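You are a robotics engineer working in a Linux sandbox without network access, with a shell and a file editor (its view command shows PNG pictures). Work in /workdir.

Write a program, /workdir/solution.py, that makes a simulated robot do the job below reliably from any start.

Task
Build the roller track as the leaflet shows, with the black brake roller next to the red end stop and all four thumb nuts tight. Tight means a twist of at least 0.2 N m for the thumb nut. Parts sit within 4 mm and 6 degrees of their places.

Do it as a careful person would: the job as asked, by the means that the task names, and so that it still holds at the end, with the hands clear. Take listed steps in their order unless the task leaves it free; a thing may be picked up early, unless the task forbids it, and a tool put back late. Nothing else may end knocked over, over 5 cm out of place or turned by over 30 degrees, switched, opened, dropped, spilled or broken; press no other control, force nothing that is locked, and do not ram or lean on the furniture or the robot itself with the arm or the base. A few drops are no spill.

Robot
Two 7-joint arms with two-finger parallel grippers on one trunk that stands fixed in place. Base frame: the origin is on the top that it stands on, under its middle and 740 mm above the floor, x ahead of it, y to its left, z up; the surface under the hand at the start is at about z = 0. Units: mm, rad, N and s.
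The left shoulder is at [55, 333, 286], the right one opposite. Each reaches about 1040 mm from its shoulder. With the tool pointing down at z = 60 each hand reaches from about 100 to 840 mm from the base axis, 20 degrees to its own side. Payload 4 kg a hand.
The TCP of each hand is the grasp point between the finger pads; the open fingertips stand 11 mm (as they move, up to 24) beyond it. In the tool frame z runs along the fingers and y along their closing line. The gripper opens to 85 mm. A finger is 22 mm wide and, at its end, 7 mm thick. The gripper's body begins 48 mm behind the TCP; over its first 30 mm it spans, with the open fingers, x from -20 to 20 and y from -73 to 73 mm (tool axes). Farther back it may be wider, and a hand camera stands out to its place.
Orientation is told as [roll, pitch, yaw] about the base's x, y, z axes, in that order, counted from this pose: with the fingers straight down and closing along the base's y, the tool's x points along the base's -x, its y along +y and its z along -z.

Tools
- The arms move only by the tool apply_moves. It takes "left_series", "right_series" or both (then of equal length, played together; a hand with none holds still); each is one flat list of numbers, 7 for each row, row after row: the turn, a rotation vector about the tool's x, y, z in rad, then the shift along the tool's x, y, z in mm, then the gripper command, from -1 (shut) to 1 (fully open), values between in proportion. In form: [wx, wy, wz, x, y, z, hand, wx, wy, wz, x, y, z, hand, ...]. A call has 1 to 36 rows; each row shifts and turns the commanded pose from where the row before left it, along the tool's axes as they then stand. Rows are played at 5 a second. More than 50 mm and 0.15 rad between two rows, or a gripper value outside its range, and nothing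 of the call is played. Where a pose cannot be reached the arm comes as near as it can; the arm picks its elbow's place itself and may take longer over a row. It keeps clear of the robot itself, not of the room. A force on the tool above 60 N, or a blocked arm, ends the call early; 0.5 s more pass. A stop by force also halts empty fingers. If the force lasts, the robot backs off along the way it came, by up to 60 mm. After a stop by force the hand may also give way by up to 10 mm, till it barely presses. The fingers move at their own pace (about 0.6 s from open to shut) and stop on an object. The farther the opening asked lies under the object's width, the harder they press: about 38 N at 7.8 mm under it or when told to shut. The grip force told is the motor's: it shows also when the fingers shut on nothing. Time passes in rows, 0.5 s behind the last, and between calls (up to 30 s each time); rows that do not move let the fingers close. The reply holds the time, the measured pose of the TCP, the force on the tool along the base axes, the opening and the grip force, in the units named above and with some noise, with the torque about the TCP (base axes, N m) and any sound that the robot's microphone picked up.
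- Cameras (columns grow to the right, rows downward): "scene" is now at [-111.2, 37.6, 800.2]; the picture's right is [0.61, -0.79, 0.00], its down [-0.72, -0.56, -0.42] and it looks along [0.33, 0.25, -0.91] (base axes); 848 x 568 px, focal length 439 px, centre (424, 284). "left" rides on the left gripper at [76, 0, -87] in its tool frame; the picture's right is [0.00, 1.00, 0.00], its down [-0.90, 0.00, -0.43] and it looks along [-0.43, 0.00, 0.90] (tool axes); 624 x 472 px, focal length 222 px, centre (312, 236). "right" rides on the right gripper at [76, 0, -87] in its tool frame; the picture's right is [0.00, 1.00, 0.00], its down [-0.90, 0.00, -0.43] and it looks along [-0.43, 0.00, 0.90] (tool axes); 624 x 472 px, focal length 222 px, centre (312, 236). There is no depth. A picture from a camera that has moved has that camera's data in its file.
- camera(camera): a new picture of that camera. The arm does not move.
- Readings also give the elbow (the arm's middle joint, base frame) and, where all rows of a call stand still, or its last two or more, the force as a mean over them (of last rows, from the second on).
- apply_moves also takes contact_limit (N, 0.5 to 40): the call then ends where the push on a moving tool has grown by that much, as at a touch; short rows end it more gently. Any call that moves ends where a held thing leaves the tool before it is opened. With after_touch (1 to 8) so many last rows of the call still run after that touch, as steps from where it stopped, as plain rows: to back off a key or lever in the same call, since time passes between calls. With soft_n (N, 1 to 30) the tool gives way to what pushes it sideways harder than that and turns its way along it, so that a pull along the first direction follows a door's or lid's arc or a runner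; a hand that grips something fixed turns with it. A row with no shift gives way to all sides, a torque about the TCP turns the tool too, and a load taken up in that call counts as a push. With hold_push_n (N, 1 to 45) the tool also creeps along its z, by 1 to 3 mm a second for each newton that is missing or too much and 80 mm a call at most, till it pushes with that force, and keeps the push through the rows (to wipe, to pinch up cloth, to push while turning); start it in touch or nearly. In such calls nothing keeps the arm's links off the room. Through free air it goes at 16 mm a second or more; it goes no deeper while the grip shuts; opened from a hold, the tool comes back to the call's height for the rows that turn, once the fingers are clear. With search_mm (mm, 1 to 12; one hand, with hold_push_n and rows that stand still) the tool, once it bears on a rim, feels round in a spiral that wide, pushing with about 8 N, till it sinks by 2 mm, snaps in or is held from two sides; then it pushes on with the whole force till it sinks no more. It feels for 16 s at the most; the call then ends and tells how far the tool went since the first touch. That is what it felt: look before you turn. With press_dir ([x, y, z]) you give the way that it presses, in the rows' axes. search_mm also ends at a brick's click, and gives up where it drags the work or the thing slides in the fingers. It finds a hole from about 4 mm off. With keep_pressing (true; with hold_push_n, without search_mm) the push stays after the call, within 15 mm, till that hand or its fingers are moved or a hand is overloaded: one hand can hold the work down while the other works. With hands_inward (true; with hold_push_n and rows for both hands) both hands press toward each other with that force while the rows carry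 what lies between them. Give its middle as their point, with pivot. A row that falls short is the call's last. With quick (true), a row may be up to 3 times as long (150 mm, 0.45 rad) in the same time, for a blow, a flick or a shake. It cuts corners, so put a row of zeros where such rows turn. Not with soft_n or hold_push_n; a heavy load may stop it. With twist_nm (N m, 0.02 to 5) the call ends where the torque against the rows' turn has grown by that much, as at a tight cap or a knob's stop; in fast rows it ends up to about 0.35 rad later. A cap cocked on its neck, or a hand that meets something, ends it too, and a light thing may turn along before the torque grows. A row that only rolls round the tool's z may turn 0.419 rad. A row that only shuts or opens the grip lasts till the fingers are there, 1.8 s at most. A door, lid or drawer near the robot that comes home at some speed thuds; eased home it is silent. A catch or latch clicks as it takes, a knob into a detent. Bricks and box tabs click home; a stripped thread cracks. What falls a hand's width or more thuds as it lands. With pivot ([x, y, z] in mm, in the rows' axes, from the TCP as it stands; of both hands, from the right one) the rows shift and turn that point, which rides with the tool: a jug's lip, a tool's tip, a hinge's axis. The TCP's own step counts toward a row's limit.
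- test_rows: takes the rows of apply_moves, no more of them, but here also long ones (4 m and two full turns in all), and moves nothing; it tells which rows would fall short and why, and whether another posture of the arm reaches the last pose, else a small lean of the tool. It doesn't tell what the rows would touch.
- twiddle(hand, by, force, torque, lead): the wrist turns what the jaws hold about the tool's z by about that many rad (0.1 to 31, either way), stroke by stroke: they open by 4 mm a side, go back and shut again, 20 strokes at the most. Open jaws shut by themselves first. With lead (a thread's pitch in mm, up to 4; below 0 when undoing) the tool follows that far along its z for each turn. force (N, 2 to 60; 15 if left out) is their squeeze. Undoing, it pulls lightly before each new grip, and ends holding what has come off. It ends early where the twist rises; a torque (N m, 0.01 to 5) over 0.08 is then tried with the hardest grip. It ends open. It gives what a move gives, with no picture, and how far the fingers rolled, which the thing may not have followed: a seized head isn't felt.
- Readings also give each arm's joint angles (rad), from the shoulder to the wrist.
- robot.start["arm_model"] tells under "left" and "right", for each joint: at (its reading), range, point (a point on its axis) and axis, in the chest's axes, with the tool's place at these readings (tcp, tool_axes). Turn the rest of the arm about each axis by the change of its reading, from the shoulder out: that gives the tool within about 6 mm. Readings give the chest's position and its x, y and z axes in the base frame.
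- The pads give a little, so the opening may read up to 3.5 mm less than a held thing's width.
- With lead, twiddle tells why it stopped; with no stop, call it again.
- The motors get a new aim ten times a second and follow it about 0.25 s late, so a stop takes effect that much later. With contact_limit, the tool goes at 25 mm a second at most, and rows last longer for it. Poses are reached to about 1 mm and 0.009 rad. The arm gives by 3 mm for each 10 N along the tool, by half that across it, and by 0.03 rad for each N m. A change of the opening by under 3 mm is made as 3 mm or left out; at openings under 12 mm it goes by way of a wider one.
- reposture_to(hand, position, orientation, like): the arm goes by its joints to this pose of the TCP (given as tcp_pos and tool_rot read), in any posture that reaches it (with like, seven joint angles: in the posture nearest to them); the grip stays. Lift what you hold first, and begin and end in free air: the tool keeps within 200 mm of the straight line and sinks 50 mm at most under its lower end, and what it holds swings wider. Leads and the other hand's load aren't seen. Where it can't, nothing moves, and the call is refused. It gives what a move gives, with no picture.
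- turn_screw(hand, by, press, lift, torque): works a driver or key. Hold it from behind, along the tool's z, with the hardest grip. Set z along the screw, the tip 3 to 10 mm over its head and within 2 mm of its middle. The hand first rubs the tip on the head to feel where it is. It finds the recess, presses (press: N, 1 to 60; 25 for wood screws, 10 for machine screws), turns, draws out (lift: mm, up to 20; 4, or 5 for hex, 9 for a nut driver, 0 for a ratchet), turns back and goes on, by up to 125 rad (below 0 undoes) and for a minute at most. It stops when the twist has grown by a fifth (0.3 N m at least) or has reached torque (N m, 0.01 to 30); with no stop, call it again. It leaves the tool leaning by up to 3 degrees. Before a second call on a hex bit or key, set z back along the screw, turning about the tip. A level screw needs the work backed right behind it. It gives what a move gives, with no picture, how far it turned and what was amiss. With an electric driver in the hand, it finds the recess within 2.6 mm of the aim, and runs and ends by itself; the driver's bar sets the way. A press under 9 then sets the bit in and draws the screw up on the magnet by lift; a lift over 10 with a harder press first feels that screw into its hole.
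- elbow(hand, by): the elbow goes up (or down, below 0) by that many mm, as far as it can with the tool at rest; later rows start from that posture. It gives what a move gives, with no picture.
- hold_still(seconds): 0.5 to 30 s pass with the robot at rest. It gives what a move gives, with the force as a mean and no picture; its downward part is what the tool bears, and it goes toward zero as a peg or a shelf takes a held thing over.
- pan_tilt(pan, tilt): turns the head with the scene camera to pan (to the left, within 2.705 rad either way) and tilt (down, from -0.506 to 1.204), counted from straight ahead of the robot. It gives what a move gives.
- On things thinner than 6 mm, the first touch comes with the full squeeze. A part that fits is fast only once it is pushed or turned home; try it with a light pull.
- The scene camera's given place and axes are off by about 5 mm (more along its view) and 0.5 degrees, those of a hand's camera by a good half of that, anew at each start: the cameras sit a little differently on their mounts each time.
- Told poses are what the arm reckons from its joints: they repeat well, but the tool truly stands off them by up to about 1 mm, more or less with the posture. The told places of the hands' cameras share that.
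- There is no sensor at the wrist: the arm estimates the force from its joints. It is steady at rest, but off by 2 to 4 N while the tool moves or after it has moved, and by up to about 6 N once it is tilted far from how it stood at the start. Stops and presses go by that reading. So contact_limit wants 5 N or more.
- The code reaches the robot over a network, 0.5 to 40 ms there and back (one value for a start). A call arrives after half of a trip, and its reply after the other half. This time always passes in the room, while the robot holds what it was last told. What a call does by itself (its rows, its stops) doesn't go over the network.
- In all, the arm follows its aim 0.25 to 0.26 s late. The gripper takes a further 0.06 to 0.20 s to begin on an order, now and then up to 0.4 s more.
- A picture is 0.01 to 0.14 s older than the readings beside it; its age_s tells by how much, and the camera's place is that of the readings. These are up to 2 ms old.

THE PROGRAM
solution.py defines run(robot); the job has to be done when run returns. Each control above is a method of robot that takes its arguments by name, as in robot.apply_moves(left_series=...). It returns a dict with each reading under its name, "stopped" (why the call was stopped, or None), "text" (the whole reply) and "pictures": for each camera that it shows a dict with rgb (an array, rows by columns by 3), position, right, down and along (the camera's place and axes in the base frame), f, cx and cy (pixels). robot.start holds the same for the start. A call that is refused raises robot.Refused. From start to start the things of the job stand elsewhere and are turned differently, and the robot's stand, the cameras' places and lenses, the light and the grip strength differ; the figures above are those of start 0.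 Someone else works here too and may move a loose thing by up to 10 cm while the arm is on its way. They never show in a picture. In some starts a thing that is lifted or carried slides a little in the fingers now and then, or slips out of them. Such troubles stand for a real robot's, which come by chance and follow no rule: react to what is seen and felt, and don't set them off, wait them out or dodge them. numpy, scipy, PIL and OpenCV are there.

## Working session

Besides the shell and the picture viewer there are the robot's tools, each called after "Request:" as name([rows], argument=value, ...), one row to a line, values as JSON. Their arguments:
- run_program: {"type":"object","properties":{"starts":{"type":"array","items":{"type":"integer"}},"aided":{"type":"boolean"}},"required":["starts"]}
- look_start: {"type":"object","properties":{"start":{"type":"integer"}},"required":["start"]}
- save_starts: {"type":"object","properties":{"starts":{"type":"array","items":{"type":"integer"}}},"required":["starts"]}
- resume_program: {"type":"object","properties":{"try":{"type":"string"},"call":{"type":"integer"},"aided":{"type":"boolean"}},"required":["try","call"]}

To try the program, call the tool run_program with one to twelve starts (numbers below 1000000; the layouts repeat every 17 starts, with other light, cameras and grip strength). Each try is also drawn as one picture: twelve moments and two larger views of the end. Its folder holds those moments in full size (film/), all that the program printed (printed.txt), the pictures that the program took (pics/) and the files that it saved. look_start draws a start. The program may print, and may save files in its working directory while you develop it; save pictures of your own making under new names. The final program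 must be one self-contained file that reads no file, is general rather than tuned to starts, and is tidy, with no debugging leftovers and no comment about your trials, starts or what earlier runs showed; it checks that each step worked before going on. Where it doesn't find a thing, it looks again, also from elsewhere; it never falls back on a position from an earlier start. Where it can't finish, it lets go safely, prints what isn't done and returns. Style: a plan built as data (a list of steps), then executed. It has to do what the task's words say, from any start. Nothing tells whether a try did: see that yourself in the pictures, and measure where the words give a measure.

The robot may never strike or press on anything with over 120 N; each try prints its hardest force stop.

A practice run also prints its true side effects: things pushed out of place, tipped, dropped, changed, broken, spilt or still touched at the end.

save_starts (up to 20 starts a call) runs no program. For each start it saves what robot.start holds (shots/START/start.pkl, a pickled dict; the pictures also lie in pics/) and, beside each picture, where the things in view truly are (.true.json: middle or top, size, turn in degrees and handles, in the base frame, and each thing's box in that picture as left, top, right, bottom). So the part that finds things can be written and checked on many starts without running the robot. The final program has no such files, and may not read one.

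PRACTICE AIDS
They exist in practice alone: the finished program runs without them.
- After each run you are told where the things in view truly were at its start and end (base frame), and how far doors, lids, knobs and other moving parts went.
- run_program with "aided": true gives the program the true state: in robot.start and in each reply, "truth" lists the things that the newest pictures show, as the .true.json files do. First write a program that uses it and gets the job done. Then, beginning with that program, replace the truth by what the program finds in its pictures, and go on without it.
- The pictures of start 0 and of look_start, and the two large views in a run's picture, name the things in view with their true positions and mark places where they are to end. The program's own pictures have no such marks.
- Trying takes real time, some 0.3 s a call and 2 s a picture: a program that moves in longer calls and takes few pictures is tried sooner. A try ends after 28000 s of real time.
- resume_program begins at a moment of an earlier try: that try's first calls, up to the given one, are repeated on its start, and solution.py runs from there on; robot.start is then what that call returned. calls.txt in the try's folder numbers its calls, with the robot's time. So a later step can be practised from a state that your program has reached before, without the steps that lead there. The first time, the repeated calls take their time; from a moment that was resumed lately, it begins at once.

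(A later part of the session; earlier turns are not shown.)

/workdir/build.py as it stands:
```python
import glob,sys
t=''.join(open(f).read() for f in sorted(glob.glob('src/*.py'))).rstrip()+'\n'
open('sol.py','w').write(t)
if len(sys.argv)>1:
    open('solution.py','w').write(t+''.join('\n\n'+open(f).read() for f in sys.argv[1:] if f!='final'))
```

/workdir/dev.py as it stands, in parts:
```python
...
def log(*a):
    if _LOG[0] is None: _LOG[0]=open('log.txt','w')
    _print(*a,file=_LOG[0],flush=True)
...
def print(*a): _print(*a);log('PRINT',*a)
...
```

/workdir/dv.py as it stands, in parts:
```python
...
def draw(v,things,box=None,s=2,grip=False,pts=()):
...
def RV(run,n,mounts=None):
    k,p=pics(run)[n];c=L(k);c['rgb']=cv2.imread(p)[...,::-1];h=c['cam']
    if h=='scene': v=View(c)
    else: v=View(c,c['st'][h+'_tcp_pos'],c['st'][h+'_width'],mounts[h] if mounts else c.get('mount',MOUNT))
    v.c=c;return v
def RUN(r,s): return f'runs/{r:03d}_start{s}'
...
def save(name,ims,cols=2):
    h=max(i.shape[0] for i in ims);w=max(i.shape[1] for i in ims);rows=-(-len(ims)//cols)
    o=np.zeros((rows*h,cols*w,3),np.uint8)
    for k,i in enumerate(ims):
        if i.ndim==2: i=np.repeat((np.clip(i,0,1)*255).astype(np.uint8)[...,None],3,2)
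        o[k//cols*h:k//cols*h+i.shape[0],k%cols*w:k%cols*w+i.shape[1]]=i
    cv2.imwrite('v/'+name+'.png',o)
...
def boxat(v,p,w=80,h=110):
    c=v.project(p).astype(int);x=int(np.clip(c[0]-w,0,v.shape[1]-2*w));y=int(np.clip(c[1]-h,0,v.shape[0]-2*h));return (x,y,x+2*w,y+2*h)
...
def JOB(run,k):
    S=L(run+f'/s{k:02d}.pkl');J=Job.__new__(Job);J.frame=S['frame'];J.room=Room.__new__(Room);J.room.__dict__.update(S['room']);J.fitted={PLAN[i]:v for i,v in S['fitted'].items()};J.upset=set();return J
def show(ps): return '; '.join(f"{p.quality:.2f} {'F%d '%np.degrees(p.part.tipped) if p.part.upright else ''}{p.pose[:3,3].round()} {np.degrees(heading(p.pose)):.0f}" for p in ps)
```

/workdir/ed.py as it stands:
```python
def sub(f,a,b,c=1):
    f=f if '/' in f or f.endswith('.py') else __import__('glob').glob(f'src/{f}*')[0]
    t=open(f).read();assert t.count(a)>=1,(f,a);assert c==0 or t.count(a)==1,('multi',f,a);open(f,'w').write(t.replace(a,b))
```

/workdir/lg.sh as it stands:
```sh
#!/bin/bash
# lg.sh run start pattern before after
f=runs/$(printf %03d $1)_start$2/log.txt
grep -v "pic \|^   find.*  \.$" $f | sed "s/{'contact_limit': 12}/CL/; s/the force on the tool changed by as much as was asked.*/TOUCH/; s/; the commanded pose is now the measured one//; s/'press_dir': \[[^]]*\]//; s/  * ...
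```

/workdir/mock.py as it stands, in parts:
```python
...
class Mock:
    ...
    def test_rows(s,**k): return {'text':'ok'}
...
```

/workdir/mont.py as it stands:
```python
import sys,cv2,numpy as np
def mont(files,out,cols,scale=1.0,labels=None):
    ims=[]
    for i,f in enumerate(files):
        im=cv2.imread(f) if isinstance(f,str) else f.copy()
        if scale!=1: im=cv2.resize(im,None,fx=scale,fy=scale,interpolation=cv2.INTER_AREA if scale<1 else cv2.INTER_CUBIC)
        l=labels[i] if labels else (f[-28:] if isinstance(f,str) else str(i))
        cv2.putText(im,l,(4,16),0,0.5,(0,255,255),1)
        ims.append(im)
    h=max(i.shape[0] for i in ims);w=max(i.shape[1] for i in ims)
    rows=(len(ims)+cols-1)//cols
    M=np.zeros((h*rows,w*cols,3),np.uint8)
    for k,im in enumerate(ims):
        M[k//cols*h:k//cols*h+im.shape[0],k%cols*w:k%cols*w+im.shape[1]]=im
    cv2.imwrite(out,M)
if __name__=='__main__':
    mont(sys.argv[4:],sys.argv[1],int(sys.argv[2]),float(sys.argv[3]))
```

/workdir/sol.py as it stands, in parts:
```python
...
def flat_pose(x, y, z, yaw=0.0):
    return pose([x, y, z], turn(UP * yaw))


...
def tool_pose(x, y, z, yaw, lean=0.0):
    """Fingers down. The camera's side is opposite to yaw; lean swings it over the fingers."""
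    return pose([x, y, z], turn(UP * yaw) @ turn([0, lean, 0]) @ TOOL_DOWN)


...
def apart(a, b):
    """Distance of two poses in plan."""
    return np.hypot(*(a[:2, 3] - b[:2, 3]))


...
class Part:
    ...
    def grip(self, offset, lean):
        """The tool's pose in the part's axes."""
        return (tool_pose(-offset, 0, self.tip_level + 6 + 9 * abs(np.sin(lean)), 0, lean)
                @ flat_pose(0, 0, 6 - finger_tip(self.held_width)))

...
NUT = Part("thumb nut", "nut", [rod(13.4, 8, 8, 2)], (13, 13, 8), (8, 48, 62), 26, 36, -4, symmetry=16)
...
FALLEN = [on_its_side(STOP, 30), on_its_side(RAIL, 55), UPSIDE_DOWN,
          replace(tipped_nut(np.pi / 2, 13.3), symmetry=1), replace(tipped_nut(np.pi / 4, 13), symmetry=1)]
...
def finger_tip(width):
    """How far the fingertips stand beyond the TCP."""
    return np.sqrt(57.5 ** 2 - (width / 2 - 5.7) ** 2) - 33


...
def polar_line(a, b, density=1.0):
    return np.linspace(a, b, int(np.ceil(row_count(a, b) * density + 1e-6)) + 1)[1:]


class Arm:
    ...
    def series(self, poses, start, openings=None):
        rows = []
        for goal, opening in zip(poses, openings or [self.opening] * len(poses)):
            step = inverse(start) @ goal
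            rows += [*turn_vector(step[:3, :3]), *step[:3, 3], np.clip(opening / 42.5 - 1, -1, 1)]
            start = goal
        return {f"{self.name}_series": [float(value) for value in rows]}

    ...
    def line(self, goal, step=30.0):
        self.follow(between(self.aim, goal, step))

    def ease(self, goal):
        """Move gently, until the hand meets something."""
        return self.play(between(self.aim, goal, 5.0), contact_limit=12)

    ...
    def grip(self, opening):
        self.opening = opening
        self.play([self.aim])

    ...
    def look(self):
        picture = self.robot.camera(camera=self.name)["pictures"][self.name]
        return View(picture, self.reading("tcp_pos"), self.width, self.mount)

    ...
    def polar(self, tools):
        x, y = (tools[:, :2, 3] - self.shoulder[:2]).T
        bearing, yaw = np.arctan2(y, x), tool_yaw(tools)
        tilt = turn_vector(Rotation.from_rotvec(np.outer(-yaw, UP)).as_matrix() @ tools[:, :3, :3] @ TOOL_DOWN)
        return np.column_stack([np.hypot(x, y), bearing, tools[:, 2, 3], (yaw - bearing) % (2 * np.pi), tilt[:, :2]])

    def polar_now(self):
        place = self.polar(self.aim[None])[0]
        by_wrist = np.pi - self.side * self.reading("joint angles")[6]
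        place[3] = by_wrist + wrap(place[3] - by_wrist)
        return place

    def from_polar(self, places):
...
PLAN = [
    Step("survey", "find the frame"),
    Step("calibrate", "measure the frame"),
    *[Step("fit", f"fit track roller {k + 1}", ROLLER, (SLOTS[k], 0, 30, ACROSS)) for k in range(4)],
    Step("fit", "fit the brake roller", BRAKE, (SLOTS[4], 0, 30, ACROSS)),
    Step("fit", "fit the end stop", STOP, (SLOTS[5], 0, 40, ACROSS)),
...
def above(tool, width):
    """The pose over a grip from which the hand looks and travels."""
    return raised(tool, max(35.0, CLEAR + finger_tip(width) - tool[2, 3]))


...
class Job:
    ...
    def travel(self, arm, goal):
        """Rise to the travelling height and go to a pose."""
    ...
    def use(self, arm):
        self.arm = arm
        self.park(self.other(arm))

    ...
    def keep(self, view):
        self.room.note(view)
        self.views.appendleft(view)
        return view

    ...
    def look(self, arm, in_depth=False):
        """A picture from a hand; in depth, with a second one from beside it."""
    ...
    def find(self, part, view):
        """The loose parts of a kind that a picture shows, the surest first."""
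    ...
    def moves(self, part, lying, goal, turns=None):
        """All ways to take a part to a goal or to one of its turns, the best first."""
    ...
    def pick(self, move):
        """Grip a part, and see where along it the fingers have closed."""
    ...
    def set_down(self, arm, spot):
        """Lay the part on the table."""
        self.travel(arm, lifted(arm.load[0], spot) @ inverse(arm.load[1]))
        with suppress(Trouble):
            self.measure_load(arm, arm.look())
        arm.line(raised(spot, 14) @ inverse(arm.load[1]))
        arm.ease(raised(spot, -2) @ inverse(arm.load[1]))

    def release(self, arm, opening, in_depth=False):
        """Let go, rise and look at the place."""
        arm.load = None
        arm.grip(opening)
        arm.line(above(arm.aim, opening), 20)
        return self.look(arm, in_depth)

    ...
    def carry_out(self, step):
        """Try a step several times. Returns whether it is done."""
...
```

```bash
cd /workdir && cat > x5.py <<'E'
def experiment(job):
    step=PLAN[10];goal=job.frame@flat_pose(*step.seat)
    arm=job.arms[1];job.use(arm)
    def tip(x,y,yaw,moves):
        job.use(arm);job.travel(arm,tool_pose(x,y,110,yaw))
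        def tp(z,lean,d=0): return tool_pose(x,y,z,yaw,lean)@flat_pose(0,0,d-finger_tip(26))
        for z0,z1,l0,l1 in moves:
            arm.opening=40
            arm.line(tp(60,l0,5));arm.line(tp(25,l0,5));arm.ease(tp(z0+1,l0,5));arm.grip(0)
            arm.line(tp(60,l0,5));arm.line(tp(60,l1,5));arm.line(tp(30,l1,5));arm.ease(tp(z1,l1,5));arm.grip(40)
            arm.line(tp(80,l1));arm.line(tp(86,0))
            job.views.clear();v=job.keep(arm.look())
            t=min([t for t in job.robot.truth if t['name']=='thumb nut'],key=lambda t:np.hypot(t['centre'][0]-x,t['centre'][1]-y));log('TRUTH',t)
            x,y=t['centre'][:2]
    def carry(a,b):
        m=[m for m in job.moves(NUT,flat_pose(*a,8),flat_pose(*b,8)) if m.arm is arm][0]
        arm.opening=36;job.travel(arm,above(m.lying@m.grip,36));job.pick(m);job.set_down(arm,m.goal);job.release(arm,36)
    flat=(9,15,-.55,.75);Y=-.24-np.pi/2
    tip(388,-413,Y,[flat,(13,12,-.55,.75)])
    carry((211,-396),(470,-370));tip(470,-370,Y,[flat])
    carry((155,-363),(430,-290));tip(430,-290,Y,[(9,13,-.2,.6)])
    carry((205,-460),(340,-320));tip(340,-320,Y,[(9,13,-.3,.6)])
    job.views.clear();job.look(arm)
    for step in PLAN[10:17:2]: job.carry_out(step)
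E
python3 res.py 15 16 10 x5.py
```

```text
resume at call 163
```

Request:
resume_program(try="015_start16", call=163, aided=true)

```text
start 16: the program ran to its end; ended at 289 s after 52 calls; force stops 0; side effects: none; picture: runs/021_start16/film.png
truly, at the start (base frame, mm): track roller middle [440.0, 378.0, 22.0], turned 70.0 degrees; track roller middle [425.0, 338.0, 22.0], turned 70.0 degrees; track roller middle [396.0, 257.0, 22.0], turned 70.0 degrees; track roller middle [381.0, 217.0, 22.0], turned 70.0 degrees; brake roller middle [412.0, 303.0, 22.0], turned 70.0 degrees; end stop middle [542.0, -380.0, 26.0], turned -85.0 degrees; guide rail middle [302.0, -225.0, 16.0], turned -174.0 degrees; guide rail middle [387.0, -293.0, 16.0], turned -1.0 degrees; thumb nut middle [158.0, -363.0, 8.0], turned -101.0 degrees; thumb nut middle [207.0, -460.0, 8.0], turned 120.0 degrees; thumb nut middle [213.0, -396.0, 8.0], turned 89.0 degrees; thumb nut middle [388.0, -413.0, 8.0], turned 38.0 degrees; leaflet middle [611.0, -45.0, 133.0], turned -89.0 degrees; roller rest middle [411.0, 300.0, 6.0], turned -110.0 degrees
truly, at the end (base frame, mm): track roller middle [305.0, -4.0, 30.0], turned 90.0 degrees; track roller middle [305.0, -54.0, 30.0], turned 90.0 degrees; track roller middle [306.0, 45.0, 30.0], turned 90.0 degrees; track roller middle [305.0, 95.0, 30.0], turned 90.0 degrees; brake roller middle [306.0, -104.0, 30.0], turned 90.0 degrees; end stop middle [305.0, -144.0, 40.0], turned -90.0 degrees; guide rail middle [238.0, -31.0, 56.0], turned 90.0 degrees; guide rail middle [374.0, -30.0, 60.0], turned -90.0 degrees; thumb nut middle [158.0, -363.0, 8.0], turned -101.0 degrees; thumb nut middle [207.0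, -460.0, 8.0], turned 120.0 degrees; thumb nut middle [468.0, -372.0, 13.0], turned -14.0 degrees; thumb nut middle [383.0, -414.0, 8.0], turned -81.0 degrees; network card middle [380.0, -550.0, 26.0], turned -90.0 degrees; purple route label middle [266.0, 717.0, 75.0], turned -90.0 degrees; yellow route label middle [266.0, 656.0, 75.0], turned -90.0 degrees; roll guide middle [285.0, -525.0, 27.0], turned -90.0 degrees
line 1750, in run
    try: _run(r)
         ~~~~^^^
  File "solution.py", line 1773, in _run
    if 'experiment' in globals(): return experiment(job)
                                         ~~~~~~~~~~^^^^^
  File "solution.py", line 1798, in experiment
    carry((155,-363),(430,-290));tip(430,-290,Y,[(9,13,-.2,.6)])
    ~~~~~^^^^^^^^^^^^^^^^^^^^^^^
  File "solution.py", line 1793, in carry
    m=[m for m in job.moves(NUT,flat_pose(*a,8),flat_pose(*b,8)) if m.arm is arm][0]
      ~~~~~~~~~~~~~~~~~~~~~~~~~~~~~~~~~~~~~~~~~~~~~~~~~~~~~~~~~~~~~~~~~~~~~~~~~~~^^^
IndexError: list index out of range
```

```bash
cd /workdir && python3 - <<'E'
from ed import sub
sub('x5.py','''        m=[m for m in job.moves(NUT,flat_pose(*a,8),flat_pose(*b,8)) if m.arm is arm][0]
''','''        m=job.moves(NUT,flat_pose(*a,8),flat_pose(*b,8))[0];arm=m.arm;job.use(arm)
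''')
sub('x5.py','''    carry((155,-363),(430,-290));tip(430,-290,Y,[(9,13,-.2,.6)])
    carry((205,-460),(340,-320));tip(340,-320,Y,[(9,13,-.3,.6)])
''','''    carry((205,-460),(420,-300));tip(420,-300,Y,[(9,13,-.2,.6)])
''')
E
python3 res.py 15 16 10 x5.py
```

```text
resume at call 163
```

Request:
resume_program(try="015_start16", call=163, aided=true)

```text
start 16: the program ran to its end; ended at 460 s after 200 calls; force stops 0; side effects: none; picture: runs/022_start16/film.png
truly, at the start (base frame, mm): track roller middle [440.0, 378.0, 22.0], turned 70.0 degrees; track roller middle [425.0, 338.0, 22.0], turned 70.0 degrees; track roller middle [396.0, 257.0, 22.0], turned 70.0 degrees; track roller middle [381.0, 217.0, 22.0], turned 70.0 degrees; brake roller middle [412.0, 303.0, 22.0], turned 70.0 degrees; end stop middle [542.0, -380.0, 26.0], turned -85.0 degrees; guide rail middle [302.0, -225.0, 16.0], turned -174.0 degrees; guide rail middle [387.0, -293.0, 16.0], turned -1.0 degrees; thumb nut middle [158.0, -363.0, 8.0], turned -101.0 degrees; thumb nut middle [207.0, -460.0, 8.0], turned 120.0 degrees; thumb nut middle [213.0, -396.0, 8.0], turned 89.0 degrees; thumb nut middle [388.0, -413.0, 8.0], turned 38.0 degrees; leaflet middle [611.0, -45.0, 133.0], turned -89.0 degrees; roller rest middle [411.0, 300.0, 6.0], turned -110.0 degrees
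truly, at the end (base frame, mm): track roller middle [305.0, -4.0, 30.0], turned 90.0 degrees; track roller middle [305.0, -54.0, 30.0], turned 90.0 degrees; track roller middle [306.0, 45.0, 30.0], turned 90.0 degrees; track roller middle [305.0, 95.0, 30.0], turned 90.0 degrees; brake roller middle [306.0, -104.0, 30.0], turned 90.0 degrees; end stop middle [305.0, -144.0, 40.0], turned -90.0 degrees; guide rail middle [238.0, -31.0, 56.0], turned 90.0 degrees; guide rail middle [374.0, -30.0, 60.0], turned -90.0 degrees; thumb nut middle [158.0, -363.0, 8.0], turned -101.0 degrees; thumb nut middle [237.0, 122.0, 62.0], turned 76.0 degrees; thumb nut middle [437.0, -488.0, 13.0], turned -29.0 degrees; peel bar middle [205.0, -545.0, 14.0], turned -90.0 degrees; roll guide middle [285.0, -525.0, 27.0], turned -90.0 degrees; roll guide middle [285.0, -575.0, 27.0], turned -90.0 degrees; narrow label roll middle [405.0, -705.0, 37.0], turned 0.0 degrees; print head middle [305.0, -705.0, 19.0], turned -90.0 degrees
fit thumb nut 2: out of reach
fit thumb nut 2: out of reach
fit thumb nut 2: out of reach
fit thumb nut 2: out of reach
fit thumb nut 2: out of reach
fit thumb nut 2: out of reach
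fit thumb nut 3: out of reach
fit thumb nut 3: out of reach
fit thumb nut 3: out of reach
fit thumb nut 3: out of reach
fit thumb nut 3: out of reach
fit thumb nut 3: out of reach
fit thumb nut 4: out of reach
fit thumb nut 4: out of reach
fit thumb nut 4: out of reach
fit thumb nut 4: out of reach
fit thumb nut 4: out of reach
fit thumb nut 4: out of reach
```

```bash
cd /workdir && grep -v "^   \[" runs/022_start16/log.txt | cut -c1-260
```

```text
TRUTH {'name': 'thumb nut', 'centre': [383.0, -416.0, 13.0], 'size': [27.0, 27.0, 16.0], 'yaw': -18.0, 'tilt': 90, 'foot_top_z': [-5.0, 30.0]}
TRUTH {'name': 'thumb nut', 'centre': [384.0, -414.0, 8.0], 'size': [27.0, 27.0, 16.0], 'yaw': -81.0, 'tilt': 180, 'foot_top_z': [0.0, 16.0]}
   measure_load [  1.7  -0.   23.8   0.  399.9  -0. ] change [ 0.9  0.1 -0.1]  err [-2.7  1.8  0.1]
   measure_load [  1.8  -0.1  23.7  -0.  397.4   0. ] change [-0.1  0.1 -2.6]  err [-1.   1.7 -0.7]
TRUTH {'name': 'thumb nut', 'centre': [469.0, -372.0, 13.0], 'size': [27.0, 27.0, 16.0], 'yaw': -14.0, 'tilt': 90, 'foot_top_z': [-5.0, 30.0]}
   measure_load [  1.3   0.   23.4  -0.  400.2   0. ] change [0.5 0.  0.2]  err [-2.5  0.5  0. ]
   measure_load [  1.3   0.   23.3   0.  398.2  -0. ] change [-0.   0.1 -1.9]  err [-2.   0.9 -0.2]
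TRUTH {'name': 'thumb nut', 'centre': [423.0, -289.0, 8.0], 'size': [27.0, 27.0, 16.0], 'yaw': 63.0, 'tilt': 0, 'foot_top_z': [0.0, 16.0]}
== 10 fit thumb nut 1 call 78 t=319.9 cpu=1
   find thumb nut 0.74 [ 422.  -289.1    8.    -0.1   -0. ] err [-1.  -0.1 -0. ]; 0.73 FALLEN180 [ 382.5 -415.2    5.     4.2    0. ] err [-1.5 -1.2 -3. ]; 0.50 FALLEN90 [ 160.  -361.5   13.3 -125.1    0. ] err [2.  1.5 5.3] .
   choose  right -1.89 [ 422.  -289.1    8.  -112.6   -0. ] lean -0.0 off 0 relay False
   find thumb nut 0.86 [ 422.  -289.3    8.1   -0.1   -0. ] err [-1.  -0.3  0.1]; 0.72 FALLEN180 [ 382.3 -415.3    5.     1.7   -0. ] err [-1.7 -1.3 -3. ]; 0.70 FALLEN90 [ 467.8 -374.1   13.3 -100.3   -0. ] err [-1.2 -2.1  0.3] .
   choose  right -2.23 [ 422.  -289.3    8.1 -112.6   -0. ] lean -0.0 off 0 relay False
   measure_load [-0.4  0.  19.3  0.   0.3 -0. ] change [ 0.2 -0.   0.3]  err [-1.3 -0.3  0.1]
   measure_load [-0.5  0.  19.3  0.   6.5 -0. ] change [ 0.1 -0.   6.1]  err [ 0.4 -0.9  0.6]
   seat_in [0. 0. 0. 0. 0. 0.]
   seated fit thumb nut 1 [ 1.9  0.3 -0.1 -0.   0.   0.2] err [ 0.3 -1.1 -0.1]
== 12 fit thumb nut 2 call 99 t=341.2 cpu=3
   find thumb nut  .
   find thumb nut 0.72 FALLEN180 [ 382.3 -415.3    5.     1.7   -0. ] err [-1.7 -1.3 -3. ]; 0.70 FALLEN90 [ 467.8 -374.1   13.3 -100.3   -0. ] err [-1.2 -2.1  0.3] .
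   choose  FALLEN90 right -0.59 [ 467.8 -374.1   13.3 -100.3   -0. ] lean 0.3 off 5 relay True
   find thumb nut 0.65 FALLEN180 [ 382.9 -413.6    5.6   -9.3   -0. ] err [-1.1  0.4 -2.4] .
   choose  FALLEN180 right 0.18 [ 382.9 -413.6    5.6   80.7    0. ] lean 0.7 off 12 relay True
   find thumb nut 0.79 [ 156.9 -362.4    8.    -0.3    0. ] err [-1.1  0.6 -0. ]; 0.77 FALLEN180 [ 383.1 -413.7    5.1    0.5   -0. ] err [-0.9  0.3 -2.9] .
   choose  FALLEN180 right -0.28 [ 383.1 -413.7    5.1   68.    -0. ] lean 0.7 off 12 relay True
   measure_load [  -3.6   -0.    24.7   -0.  -700.    -0. ] change [-1.3  0.  -0. ]  err [-0.8 -0.2 -2.9] -25.9
   measure_load [  -3.7   -0.1   24.5   -0.  -699.6   -0. ] change [0.1 0.1 0.4]  err [ 1.1  1.8 -0.4] -57.0
   find thumb nut 0.65 FALLEN90 [ 437.7 -486.2   13.4   56.3   -0. ] err [0.7 1.8 0.4] .
   choose  FALLEN90 right -0.51 [ 437.7 -486.2   13.4   56.3   -0. ] lean 0.3 off 5 relay True
   find thumb nut 0.55 [ 154.2 -362.     8.    -0.     0. ] err [-3.8  1.  -0. ] .
   choose  left 1.35 [ 154.2 -362.     8.  -157.5   -0. ] lean -0.2 off -4 relay False
PRINT fit thumb nut 2: out of reach
   find thumb nut 0.71 [ 158.2 -362.9    8.    -0.     0. ] err [0.2 0.1 0. ] .
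   choose  left -0.52 [ 158.2 -362.9    8.  -157.5   -0. ] lean -0.2 off -4 relay False
PRINT fit thumb nut 2: out of reach
   find thumb nut 0.71 [ 158.2 -363.1    8.    -0.     0. ] err [ 0.2 -0.1 -0. ] .
   choose  left -0.51 [ 158.2 -363.1    8.  -157.5   -0. ] lean -0.2 off -4 relay False
PRINT fit thumb nut 2: out of reach
   find thumb nut 0.71 [ 158.1 -363.1    8.     0.1    0. ] err [ 0.1 -0.1  0. ] .
   choose  left -0.51 [ 158.1 -363.1    8.  -157.4   -0. ] lean -0.2 off -4 relay False
PRINT fit thumb nut 2: out of reach
   find thumb nut  .
   find thumb nut  .
   find thumb nut  .
   find thumb nut  .
   find thumb nut  .
   find thumb nut  .
   find thumb nut  .
   find thumb nut  .
   find thumb nut 0.74 FALLEN90 [ 469.2 -373.8   13.3 -102.4   -0. ] err [ 0.2 -1.8  0.3]; 0.68 FALLEN90 [ 160.4 -361.5   13.3 -140.6   -0. ] err [2.4 1.5 5.3]; 0.54 FALLEN90 [ 438.7 -485.3   13.3   61.     0. ] err [1.7 2.7 0.3] .
   choose  FALLEN90 right -0.30 [ 469.2 -373.8   13.3 -102.4   -0. ] lean 0.3 off 5 relay True
   find thumb nut  .
   find thumb nut  .
   find thumb nut 0.64 FALLEN90 [ 158.9 -360.9   13.3 -127.     0. ] err [0.9 2.1 5.3] .
   choose none
   find thumb nut 0.58 [ 157.1 -362.1    8.     0.1   -0. ] err [-0.9  0.9  0. ] .
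   choose  left 1.12 [ 157.1 -362.1    8.  -157.4    0. ] lean -0.2 off -4 relay False
PRINT fit thumb nut 2: out of reach
   find thumb nut 0.70 [ 158.  -363.4    8.     0.     0. ] err [-0.  -0.4  0. ] .
   choose  left -0.47 [ 158.  -363.4    8.  -157.5   -0. ] lean -0.2 off -4 relay False
PRINT fit thumb nut 2: out of reach
== 14 fit thumb nut 3 call 188 t=447.8 cpu=12
   find thumb nut  .
   find thumb nut  .
   find thumb nut  .
   find thumb nut  .
   find thumb nut  .
   find thumb nut 0.54 FALLEN90 [ 438.7 -485.3   13.3   61.     0. ] err [ 280.7 -122.3    5.3] .
PRINT fit thumb nut 3: out of reach
   find thumb nut  .
   find thumb nut  .
   find thumb nut  .
   find thumb nut  .
   find thumb nut  .
   find thumb nut 0.54 FALLEN90 [ 438.7 -485.3   13.3   61.     0. ] err [ 280.7 -122.3    5.3] .
PRINT fit thumb nut 3: out of reach
   find thumb nut  .
   find thumb nut  .
   find thumb nut  .
   find thumb nut  .
   find thumb nut  .
   find thumb nut 0.54 FALLEN90 [ 438.7 -485.3   13.3   61.     0. ] err [ 280.7 -122.3    5.3] .
PRINT fit thumb nut 3: out of reach
   find thumb nut  .
   find thumb nut  .
   find thumb nut  .
   find thumb nut  .
   find thumb nut  .
   find thumb nut 0.54 FALLEN90 [ 438.7 -485.3   13.3   61.     0. ] err [ 280.7 -122.3    5.3] .
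PRINT fit thumb nut 3: out of reach
   find thumb nut  .
   find thumb nut  .
   find thumb nut  .
   find thumb nut  .
   find thumb nut  .
   find thumb nut 0.54 FALLEN90 [ 438.7 -485.3   13.3   61.     0. ] err [ 280.7 -122.3    5.3] .
PRINT fit thumb nut 3: out of reach
   find thumb nut  .
   find thumb nut  .
   find thumb nut  .
   find thumb nut  .
   find thumb nut  .
   find thumb nut 0.54 FALLEN90 [ 438.7 -485.3   13.3   61.     0. ] err [ 280.7 -122.3    5.3] .
PRINT fit thumb nut 3: out of reach
== 16 fit thumb nut 4 call 194 t=453.7 cpu=13
   find thumb nut  .
   find thumb nut  .
   find thumb nut  .
   find thumb nut  .
   find thumb nut  .
   find thumb nut 0.54 FALLEN90 [ 438.7 -485.3   13.3   61.     0. ] err [ 280.7 -122.3    5.3] .
PRINT fit thumb nut 4: out of reach
   find thumb nut  .
   find thumb nut  .
   find thumb nut  .
   find thumb nut  .
   find thumb nut  .
   find thumb nut 0.54 FALLEN90 [ 438.7 -485.3   13.3   61.     0. ] err [ 280.7 -122.3    5.3] .
PRINT fit thumb nut 4: out of reach
   find thumb nut  .
   find thumb nut  .
   find thumb nut  .
   find thumb nut  .
   find thumb nut  .
   find thumb nut 0.54 FALLEN90 [ 438.7 -485.3   13.3   61.     0. ] err [ 280.7 -122.3    5.3] .
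PRINT fit thumb nut 4: out of reach
   find thumb nut  .
   find thumb nut  .
   find thumb nut  .
   find thumb nut  .
   find thumb nut  .
   find thumb nut 0.54 FALLEN90 [ 438.7 -485.3   13.3   61.     0. ] err [ 280.7 -122.3    5.3] .
PRINT fit thumb nut 4: out of reach
   find thumb nut  .
   find thumb nut  .
   find thumb nut  .
   find thumb nut  .
   find thumb nut  .
   find thumb nut 0.54 FALLEN90 [ 438.7 -485.3   13.3   61.     0. ] err [ 280.7 -122.3    5.3] .
PRINT fit thumb nut 4: out of reach
   find thumb nut  .
   find thumb nut  .
   find thumb nut  .
   find thumb nut  .
   find thumb nut  .
   find thumb nut 0.54 FALLEN90 [ 438.7 -485.3   13.3   61.     0. ] err [ 280.7 -122.3    5.3] .
PRINT fit thumb nut 4: out of reach
END 200 459.7
```

```bash
cd /workdir && W=330 ./lg.sh 22 16 "== 12" 0 140 | grep -v "^ find thumb nut \.$" | cut -c1-330 | head -120
```

```text
== 12 fit thumb nut 2 call 99 t=341.2 cpu=3
 find thumb nut 0.72 FALLEN180 [ 382.3 -415.3 5. 1.7 -0. ] err [-1.7 -1.3 -3. ]; 0.70 FALLEN90 [ 467.8 -374.1 13.3 -100.3 -0. ] err [-1.2 -2.1 0.3] .
 choose FALLEN90 right -0.59 [ 467.8 -374.1 13.3 -100.3 -0. ] lean 0.3 off 5 relay True
 [101 r 27 t=347.7] [ 466.6 -378.1 105.8] w 40.0 0.0 F [-0.4 0.5 -2.4] Tz -0.12 q [-0.1 0.6 0.3 -0.9] 
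 [103 r 4 t=349.1] [ 358.6 -358.6 120.7] w 40.0 0.1 F [ 0.3 -0.1 0. ] Tz 0.03 q [-0.2 0.3 0.3 -0.8] 
 [105 r 4 t=350.4] [ 467. -377.6 105. ] w 40.0 0.0 F [-1.3 1. -1.7] Tz -0.05 q [-0.1 0.6 0.3 -0.9] 
 find thumb nut 0.65 FALLEN180 [ 382.9 -413.6 5.6 -9.3 -0. ] err [-1.1 0.4 -2.4] .
 choose FALLEN180 right 0.18 [ 382.9 -413.6 5.6 80.7 0. ] lean 0.7 off 12 relay True
 [107 r 9 t=353.3] [ 385.2 -400.5 105.4] w 40.0 0.1 F [-0.4 -0.4 2.2] Tz -0.03 q [ 1. 0.8 0.9 -1.9] 
 [109 r 4 t=354.6] [ 493.5 -418.7 120.4] w 40.0 0.0 F [-1.6 -1.2 -0.3] Tz 0.14 q [ 0.8 0.9 0.9 -1.8] 
 [111 r 4 t=355.9] [ 384.6 -400.7 105.6] w 40.0 0.1 F [ 0.8 -1.5 0.7] Tz 0.0 q [ 1. 0.8 0.9 -1.9] 
 find thumb nut 0.79 [ 156.9 -362.4 8. -0.3 0. ] err [-1.1 0.6 -0. ]; 0.77 FALLEN180 [ 383.1 -413.7 5.1 0.5 -0. ] err [-0.9 0.3 -2.9] .
 choose FALLEN180 right -0.28 [ 383.1 -413.7 5.1 68. -0. ] lean 0.7 off 12 relay True
 [113 r 3 t=357.9] [ 387.4 -401.1 43.9] w 40.0 0.0 F [ 1.6 -1.9 0.7] Tz -0.09 q [ 0.8 1. 0.8 -2. ] 
 [114 r 3 t=359.0] [ 387.7 -402.8 48.7] w 40.0 0.1 F [ 0.5 -1.7 -0.2] Tz -0.11 q [ 0.8 1. 0.9 -2. ] 
 [115 r 5 t=360.5] CL [ 388.1 -402.9 26.4] w 40.0 0.0 F [ 0.1 -0.8 1.8] Tz 0.17 q [ 0.8 1. 0.8 -2. ] 
 [116 r 1 t=361.6] [ 388. -402.9 26.3] w 25.2 30.2 F [ 0.3 -1.2 2.6] Tz 0.12 q [ 0.8 1. 0.8 -2. ] 
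 measure_load [ -3.6 -0. 24.7 -0. -700. -0. ] change [-1.3 0. -0. ] err [-0.8 -0.2 -2.9] -25.9
 [118 r 16 t=365.5] [ 431.9 -497. 106.5] w 25.2 30.9 F [-2.6 2.2 -1. ] Tz -0.23 q [-0.6 0.6 0.3 -0.6] 
 measure_load [ -3.7 -0.1 24.5 -0. -699.6 -0. ] change [0.1 0.1 0.4] err [ 1.1 1.8 -0.4] -57.0
 [120 r 3 t=366.7] [ 432.4 -496.2 40.8] w 25.2 31.1 F [-0.3 1. 0. ] Tz -0.01 q [-0.6 0.8 0.2 -0.5] 
 [121 r 4 t=368.3] CL [ 431.5 -496.6 32.2] w 24.8 30.8 F [-1.3 -0.1 0.5] Tz 0.01 q [-0.7 0.8 0.2 -0.5] stopped in row 4 (right hand): TOUCH
 [122 r 1 t=369.2] [ 431.5 -496.6 32.1] w 40.0 0.0 F [-0.4 -0.1 -0.7] Tz 0.02 q [-0.7 0.8 0.2 -0.5] 
 [123 r 4 t=370.5] [ 432.1 -496.6 108.7] w 40.0 0.0 F [-0.4 1.7 0.3] Tz -0.35 q [-0.6 0.6 0.3 -0.6] 
 find thumb nut 0.65 FALLEN90 [ 437.7 -486.2 13.4 56.3 -0. ] err [0.7 1.8 0.4] .
 choose FALLEN90 right -0.51 [ 437.7 -486.2 13.4 56.3 -0. ] lean 0.3 off 5 relay True
 [126 r 24 t=376.4] [ 441.4 -481.3 108.6] w 40.0 0.1 F [ 1.3 -0.4 0.4] Tz -0.06 q [-0.3 0.6 -0.1 0.8] 
 [128 r 4 t=377.9] [ 533.2 -542.7 124.1] w 40.0 0.1 F [-2.3 1.1 -0.1] Tz 0.1 q [-0.3 0.7 -0.1 1. ] 
 [130 r 4 t=379.2] [ 440.5 -481.1 109.2] w 40.0 0.0 F [ 2.1 0.6 -0.7] Tz 0.0 q [-0.3 0.6 -0.1 0.8] 
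 find thumb nut 0.55 [ 154.2 -362. 8. -0. 0. ] err [-3.8 1. -0. ] .
 [131 r 9 t=382.4] [ 292.5 -691.7 310.5] w 40.0 0.1 F [-1.5 -0.3 -2.4] Tz -0.08 q [-1. 0.3 -0. 1.4] 
 choose left 1.35 [ 154.2 -362. 8. -157.5 -0. ] lean -0.2 off -4 relay False
 [133 l 31 t=389.2] [ 156.6 -361.3 108.6] w 36.4 0.0 F [2. 0.5 0.7] Tz 0.0 q [ 1.3 1.1 -0.1 -1.7] 
 [135 l 4 t=390.0] [ 154.1 -354.6 109.3] w 36.4 0.1 F [ 3. -1.1 -0.9] Tz -0.01 q [ 1.3 1.1 -0.1 -1.7] left hand out of reach, approached as far as the arm can: row 1 (row 1: the arm would meet the robot's body; short by 21.0 mm and 0.0 rad)
PRINT fit thumb nut 2: out of reach
 [136 l 1 t=390.9] [ 154.1 -354.7 109.4] w 43.2 0.2 F [ 3. -1.3 -1. ] Tz 0.01 q [ 1.3 1.1 -0.1 -1.7] 
 [137 l 2 t=391.8] [ 153.1 -354.3 143.6] w 43.2 0.1 F [ 1.1 -0.2 -0.7] Tz 0.04 q [ 1.3 1.1 -0.1 -1.8] 
 find thumb nut 0.71 [ 158.2 -362.9 8. -0. 0. ] err [0.2 0.1 0. ] .
 choose left -0.52 [ 158.2 -362.9 8. -157.5 -0. ] lean -0.2 off -4 relay False
 [140 l 2 t=393.0] [ 161.2 -360.9 108.8] w 36.4 0.1 F [3.4 1.5 2.3] Tz 0.05 q [ 1.3 1.1 -0.1 -1.7] 
 [142 l 4 t=393.7] [ 155.1 -346.5 111.4] w 36.4 0.1 F [3.7 2.2 0. ] Tz 0.11 q [ 1.3 1.1 -0.1 -1.7] left hand out of reach, approached as far as the arm can: row 1 (row 1: the arm would meet the robot's body; short by 11.0 mm and 0.0 rad)
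PRINT fit thumb nut 2: out of reach
 [143 l 1 t=394.6] [ 155. -346.4 111.1] w 43.2 0.1 F [ 2.2 0.5 -0.4] Tz 0.08 q [ 1.3 1.1 -0.1 -1.7] 
 [144 l 2 t=395.5] [ 155.1 -346.4 143.9] w 43.2 0.1 F [ 3.3 1. -2.6] Tz 0.07 q [ 1.3 1. -0.1 -1.7] 
 find thumb nut 0.71 [ 158.2 -363.1 8. -0. 0. ] err [ 0.2 -0.1 -0. ] .
 choose left -0.51 [ 158.2 -363.1 8. -157.5 -0. ] lean -0.2 off -4 relay False
 [147 l 2 t=396.8] [ 161. -360.7 106.5] w 36.4 0.1 F [ 0.9 1.7 -0.8] Tz 0.15 q [ 1.3 1.1 -0.1 -1.7] 
 [149 l 4 t=397.6] [ 156.3 -348.5 108.9] w 36.4 0.1 F [ 3.6 1.6 -0.8] Tz 0.06 q [ 1.3 1.1 -0.2 -1.8] left hand out of reach, approached as far as the arm can: row 1 (row 1: the arm would meet the robot's body; short by 14.0 mm and 0.0 rad)
PRINT fit thumb nut 2: out of reach
 [150 l 1 t=398.5] [ 156.2 -348.6 109.1] w 43.2 0.0 F [ 3.5 1.5 -0.9] Tz 0.06 q [ 1.3 1.1 -0.2 -1.8] 
 [151 l 2 t=399.4] [ 156.2 -348.8 144.4] w 43.2 0.0 F [2.7 1.8 1. ] Tz 0.02 q [ 1.3 1. -0.2 -1.8] 
 find thumb nut 0.71 [ 158.1 -363.1 8. 0.1 0. ] err [ 0.1 -0.1 0. ] .
 choose left -0.51 [ 158.1 -363.1 8. -157.4 -0. ] lean -0.2 off -4 relay False
 [154 l 2 t=400.6] [ 161.6 -362.1 108.6] w 36.4 0.1 F [1.8 1.3 0. ] Tz 0.15 q [ 1.3 1.1 -0.2 -1.7] 
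 [156 l 4 t=401.4] [ 152.6 -342.2 112.4] w 36.4 0.0 F [ 0.8 -0.4 0.3] Tz -0.02 q [ 1.3 1. -0.2 -1.8] left hand out of reach, approached as far as the arm can: row 1 (row 1: the arm would meet the other arm; short by 6.0 mm and 0.0 rad)
PRINT fit thumb nut 2: out of reach
 [157 l 1 t=402.3] [ 152.7 -342.3 112.6] w 43.2 0.1 F [ 1.9 1.7 -0.2] Tz 0.05 q [ 1.3 1. -0.2 -1.8] 
 [158 l 2 t=403.0] [ 152.6 -342.2 113.8] w 43.2 0.0 F [1. 2.7 0. ] Tz 0.13 q [ 1.3 1. -0.2 -1.8] left hand out of reach, approached as far as the arm can: row 1 (row 1: the arm would meet the other arm; short by 16.0 mm and 0.0 rad)
 [160 l 7 t=405.1] [ 306. -338.9 214.3] w 85.2 0.0 F [ 0.4 1.7 -0.2] Tz 0.1 q [ 1.1 0.9 -0.1 -2.2] 
 find thumb nut 0.74 FALLEN90 [ 469.2 -373.8 13.3 -102.4 -0. ] err [ 0.2 -1.8 0.3]; 0.68 FALLEN90 [ 160.4 -361.5 13.3 -140.6 -0. ] err [2.4 1.5 5.3]; 0.54 FALLEN90 [ 438.7 -485.3 13.3 61. 0. ] err [1.7 2.7 0.3] .
 [162 l 30 t=413.4] [296.2 691.5 311.2] w 85.2 0.1 F [ 1.2 0.2 -0.1] Tz 0.02 q [-0.5 0.3 0.7 -1.1] 
 choose FALLEN90 right -0.30 [ 469.2 -373.8 13.3 -102.4 -0. ] lean 0.3 off 5 relay True
 [164 r 18 t=417.6] [ 468.6 -378.7 108.7] w 40.0 0.0 F [ 0.8 -0.8 -0.7] Tz 0.13 q [-0.2 0.5 0.2 -1. ] 
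 [166 r 4 t=418.9] [ 360.3 -355.2 123.8] w 40.0 0.0 F [-1. 1.5 -2. ] Tz -0.03 q [-0.2 0.3 0.2 -0.9] 
 [168 r 4 t=420.2] [ 469.3 -378.8 108.4] w 40.0 0.0 F [-1. -0.6 -1.8] Tz 0.04 q [-0.2 0.5 0.2 -1. ] 
 [169 r 19 t=424.8] [305.2 281.7 214.6] w 85.2 0.1 F [-0.4 -0.9 -2.1] Tz 0.06 q [ 1.1 0.8 -0. -2.1] 
 [171 r 9 t=427.5] [305.7 -29.3 214.6] w 85.2 0.1 F [ 0. -0.1 0.1] Tz -0.06 q [ 0.9 0.3 -0. -1.4] 
 find thumb nut 0.64 FALLEN90 [ 158.9 -360.9 13.3 -127. 0. ] err [0.9 2.1 5.3] .
 choose none
 [173 r 13 t=431.6] [ 247.7 -398.5 214.9] w 85.2 0.0 F [ 0.2 -1.3 0. ] Tz -0.06 q [-0.1 0.1 0.4 -0.2] 
 find thumb nut 0.58 [ 157.1 -362.1 8. 0.1 -0. ] err [-0.9 0.9 0. ] .
 [175 r 10 t=434.6] [ 291.8 -691.8 310.4] w 85.2 0.0 F [0.2 0.1 0.2] Tz 0.03 q [-0.5 0.3 0.7 -0.3] 
 choose left 1.12 [ 157.1 -362.1 8. -157.4 0. ] lean -0.2 off -4 relay False
 [177 l 31 t=441.5] [ 161.7 -360.2 107.2] w 36.4 0.1 F [ 0.5 0.8 -1.9] Tz 0.09 q [ 1.3 1.1 -0.2 -1.8] 
 [179 l 4 t=442.2] [ 156.4 -346.5 108.7] w 36.4 0.1 F [ 1.1 0.7 -1.2] Tz 0.04 q [ 1.3 1.1 -0.2 -1.8] left hand out of reach, approached as far as the arm can: row 1 (row 1: the arm would meet the robot's body; short by 13.0 mm and 0.0 rad)
PRINT fit thumb nut 2: out of reach
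 [180 l 1 t=443.1] [ 156.2 -346.5 109. ] w 43.6 0.1 F [0.8 0.8 0. ] Tz 0.05 q [ 1.3 1.1 -0.2 -1.8] 
 [181 l 2 t=444.0] [ 155.9 -346.7 144.7] w 43.6 0.0 F [ 0.4 0.4 -1.1] Tz 0.0 q [ 1.3 1. -0.2 -1.8] 
 find thumb nut 0.70 [ 158. -363.4 8. 0. 0. ] err [-0. -0.4 0. ] .
 choose left -0.47 [ 158. -363.4 8. -157.5 -0. ] lean -0.2 off -4 relay False
 [184 l 2 t=445.4] [ 161.1 -362.5 109.1] w 36.4 0.1 F [ 2.7 1.1 -0.7] Tz 0.17 q [ 1.3 1.1 -0.2 -1.8] 
 [186 l 4 t=446.2] [ 152.1 -340. 112.9] w 36.9 0.0 F [-0.4 0.4 -1.7] Tz 0.1 q [ 1.3 1. -0.2 -1.8] left hand out of reach, approached as far as the arm can: row 1 (row 1: the arm would meet the other arm; short by 3.0 mm and 0.0 rad)
PRINT fit thumb nut 2: out of reach
 [187 l 1 t=447.1] [ 151.8 -339.7 113.3] w 43.6 0.1 F [ 0.4 2. -0.9] Tz 0.18 q [ 1.3 1. -0.2 -1.8] 
 [188 l 2 t=447.8] [ 151.8 -339.7 113.1] w 43.6 0.0 F [ 0.2 2.1 -1. ] Tz 0.18 q [ 1.3 1. -0.2 -1.8] left hand out of reach, approached as far as the arm can: row 1 (row 1: the arm would meet the other arm; short by 17.0 mm and 0.0 rad)
== 14 fit thumb nut 3 call 188 t=447.8 cpu=12
 find thumb nut 0.54 FALLEN90 [ 438.7 -485.3 13.3 61. 0. ] err [ 280.7 -122.3 5.3] .
 [189 l 31 t=448.8] [ 151.8 -339.7 113.2] w 43.6 0.0 F [ 0.4 2.1 -0.8] Tz 0.19 q [ 1.3 1. -0.2 -1.8] left hand out of reach, approached as far as the arm can: row 1 (row 1: the arm would meet the other arm; short by 40.0 mm and 0.017 rad)
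PRINT fit thumb nut 3: out of reach
 find thumb nut 0.54 FALLEN90 [ 438.7 -485.3 13.3 61. 0. ] err [ 280.7 -122.3 5.3] .
 [190 l 31 t=449.8] [ 151.8 -339.7 113.2] w 43.6 0.1 F [ 0.4 2.3 -1. ] Tz 0.18 q [ 1.3 1. -0.2 -1.8] left hand out of reach, approached as far as the arm can: row 1 (row 1: the arm would meet the other arm; short by 40.0 mm and 0.017 rad)
PRINT fit thumb nut 3: out of reach
 find thumb nut 0.54 FALLEN90 [ 438.7 -485.3 13.3 61. 0. ] err [ 280.7 -122.3 5.3] .
 [191 l 31 t=450.8] [ 151.8 -339.7 113.2] w 43.6 0.1 F [ 0.2 2.1 -0.9] Tz 0.18 q [ 1.3 1. -0.2 -1.8] left hand out of reach, approached as far as the arm can: row 1 (row 1: the arm would meet the other arm; short by 40.0 mm and 0.017 rad)
PRINT fit thumb nut 3: out of reach
 find thumb nut 0.54 FALLEN90 [ 438.7 -485.3 13.3 61. 0. ] err [ 280.7 -122.3 5.3] .
 [192 l 31 t=451.8] [ 151.8 -339.7 113.2] w 43.6 0.2 F [ 0.3 2.1 -0.9] Tz 0.18 q [ 1.3 1. -0.2 -1.8] left hand out of reach, approached as far as the arm can: row 1 (row 1: the arm would meet the other arm; short by 40.0 mm and 0.017 rad)
PRINT fit thumb nut 3: out of reach
 find thumb nut 0.54 FALLEN90 [ 438.7 -485.3 13.3 61. 0. ] err [ 280.7 -122.3 5.3] .
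 [193 l 31 t=452.8] [ 151.8 -339.7 113.2] w 43.6 0.1 F [ 0.5 2.1 -1. ] Tz 0.19 q [ 1.3 1. -0.2 -1.8] left hand out of reach, approached as far as the arm can: row 1 (row 1: the arm would meet the other arm; short by 40.0 mm and 0.017 rad)
PRINT fit thumb nut 3: out of reach
 find thumb nut 0.54 FALLEN90 [ 438.7 -485.3 13.3 61. 0. ] err [ 280.7 -122.3 5.3] .
 [194 l 31 t=453.7] [ 151.8 -339.7 113.2] w 43.6 0.0 F [ 0.4 2.2 -0.7] Tz 0.18 q [ 1.3 1. -0.2 -1.8] left hand out of reach, approached as far as the arm can: row 1 (row 1: the arm would meet the other arm; short by 40.0 mm and 0.017 rad)
PRINT fit thumb nut 3: out of reach
== 16 fit thumb nut 4 call 194 t=453.7 cpu=13
 find thumb nut 0.54 FALLEN90 [ 438.7 -485.3 13.3 61. 0. ] err [ 280.7 -122.3 5.3] .
 [195 l 31 t=454.7] [ 151.8 -339.7 113.2] w 43.6 0.0 F [ 0.4 2. -0.8] Tz 0.18 q [ 1.3 1. -0.2 -1.8] left hand out of reach, approached as far as the arm can: row 1 (row 1: the arm would meet the other arm; short by 40.0 mm and 0.017 rad)
PRINT fit thumb nut 4: out of reach
 find thumb nut 0.54 FALLEN90 [ 438.7 -485.3 13.3 61. 0. ] err [ 280.7 -122.3 5.3] .
 [196 l 31 t=455.7] [ 151.8 -339.7 113.2] w 43.6 0.0 F [ 0.4 2.1 -0.9] Tz 0.2 q [ 1.3 1. -0.2 -1.8] left hand out of reach, approached as far as the arm can: row 1 (row 1: the arm would meet the other arm; short by 40.0 mm and 0.017 rad)
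PRINT fit thumb nut 4: out of reach
 find thumb nut 0.54 FALLEN90 [ 438.7 -485.3 13.3 61. 0. ] err [ 280.7 -122.3 5.3] .
 [197 l 31 t=456.7] [ 151.8 -339.7 113.2] w 43.6 0.1 F [ 0.4 2.1 -1. ] Tz 0.2 q [ 1.3 1. -0.2 -1.8] left hand out of reach, approached as far as the arm can: row 1 (row 1: the arm would meet the other arm; short by 40.0 mm and 0.017 rad)
PRINT fit thumb nut 4: out of reach
 find thumb nut 0.54 FALLEN90 [ 438.7 -485.3 13.3 61. 0. ] err [ 280.7 -122.3 5.3] .
 [198 l 31 t=457.7] [ 151.8 -339.7 113.2] w 43.6 0.1 F [ 0.3 2.2 -1. ] Tz 0.19 q [ 1.3 1. -0.2 -1.8] left hand out of reach, approached as far as the arm can: row 1 (row 1: the arm would meet the other arm; short by 40.0 mm and 0.017 rad)
PRINT fit thumb nut 4: out of reach
 find thumb nut 0.54 FALLEN90 [ 438.7 -485.3 13.3 61. 0. ] err [ 280.7 -122.3 5.3] .
 [199 l 31 t=458.7] [ 151.8 -339.7 113.2] w 43.6 0.0 F [ 0.4 2. -0.8] Tz 0.19 q [ 1.3 1. -0.2 -1.8] left hand out of reach, approached as far as the arm can: row 1 (row 1: the arm would meet the other arm; short by 40.0 mm and 0.017 rad)
PRINT fit thumb nut 4: out of reach
```

```bash
cd /workdir && cat > _t.py <<'E'
from dv import *
run=RUN(22,16);J=JOB(RUN(15,16),10);J.upset={NUT}
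ims=[]
for n,p in ((102,(468,-373,13)),(104,(468,-373,13)),(127,(437,-487,13)),(129,(437,-487,13))):
    v=RV(run,n);ps=J.find(NUT,v)
    print(n,show(ps),'||',' | '.join(show([q for q in v.found[k] if apart(q.pose,flat_pose(*p))<20]) for k in FALLEN[2:]))
    b=boxat(v,np.array(p),70,70)
    ims+=[draw(v,[(p.part.solids,p.pose) for p in ps],b,3,True)]
save('a',ims,4)
E
python3 _t.py
```

```text
102 0.57 F45 [ 386. -416.   13.] 17 ||  |  | 
104 0.80 [ 156. -362.    8.] -0; 0.75 F90 [ 468. -374.   13.] -105; 0.70 F180 [ 383. -414.    5.] -2 || 0.42 F180 [ 475. -370.    5.] -6 | 0.75 F90 [ 468. -374.   13.] -105 | 0.51 F45 [ 469. -372.   13.] 131
127 0.55 [ 154. -362.    8.] -0 || 0.00 F180 [ 435. -491.    5.] 9 |  | 
129  ||  |  | 
```

View /workdir/v/a.png

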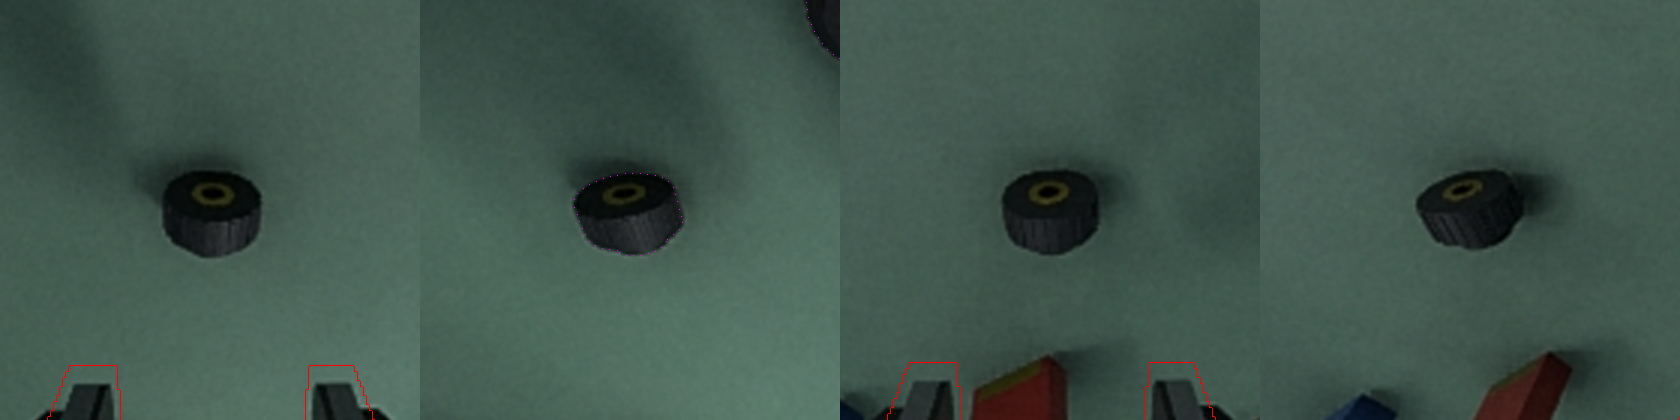

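```bash
cd /workdir && python3 - <<'E'
from ed import sub
sub('30','np.maximum(view.nut, view.brass) * view.free > 0.5','np.maximum(view.dark, view.brass) * view.free > 0.5')
E
cat > x6.py <<'E'
def experiment(job):
    for arm in job.arms:
        job.use(arm);s=arm.side
        job.travel(arm,arm.from_polar([[450,-s*.8,110,np.pi,0,0]])[0])
        for z in (15,120):
            log(arm.name,z)
            for y in range(300,-420,-60):
                o=''
                for x in range(100,300,20):
                    b=np.arctan2(s*y-arm.shoulder[1],x-arm.shoulder[0]);T=tool_pose(x,s*y,z,b+np.pi)
                    way=polar_line(arm.polar_now(),arm.polar(T[None])[0],0.4)
                    t=job.robot._r.test_rows(**arm.series(arm.from_polar(way),arm.aim))['text']
                    o+='.' if 'fall short' not in t else 'B' if "robot's body" in t else 'O' if 'other arm' in t else 'x'
                    if o[-2:]=='..': break
                log(f'{y:5d} {o}')
E
python3 res.py 15 16 10 x6.py
```

```text
resume at call 163
```

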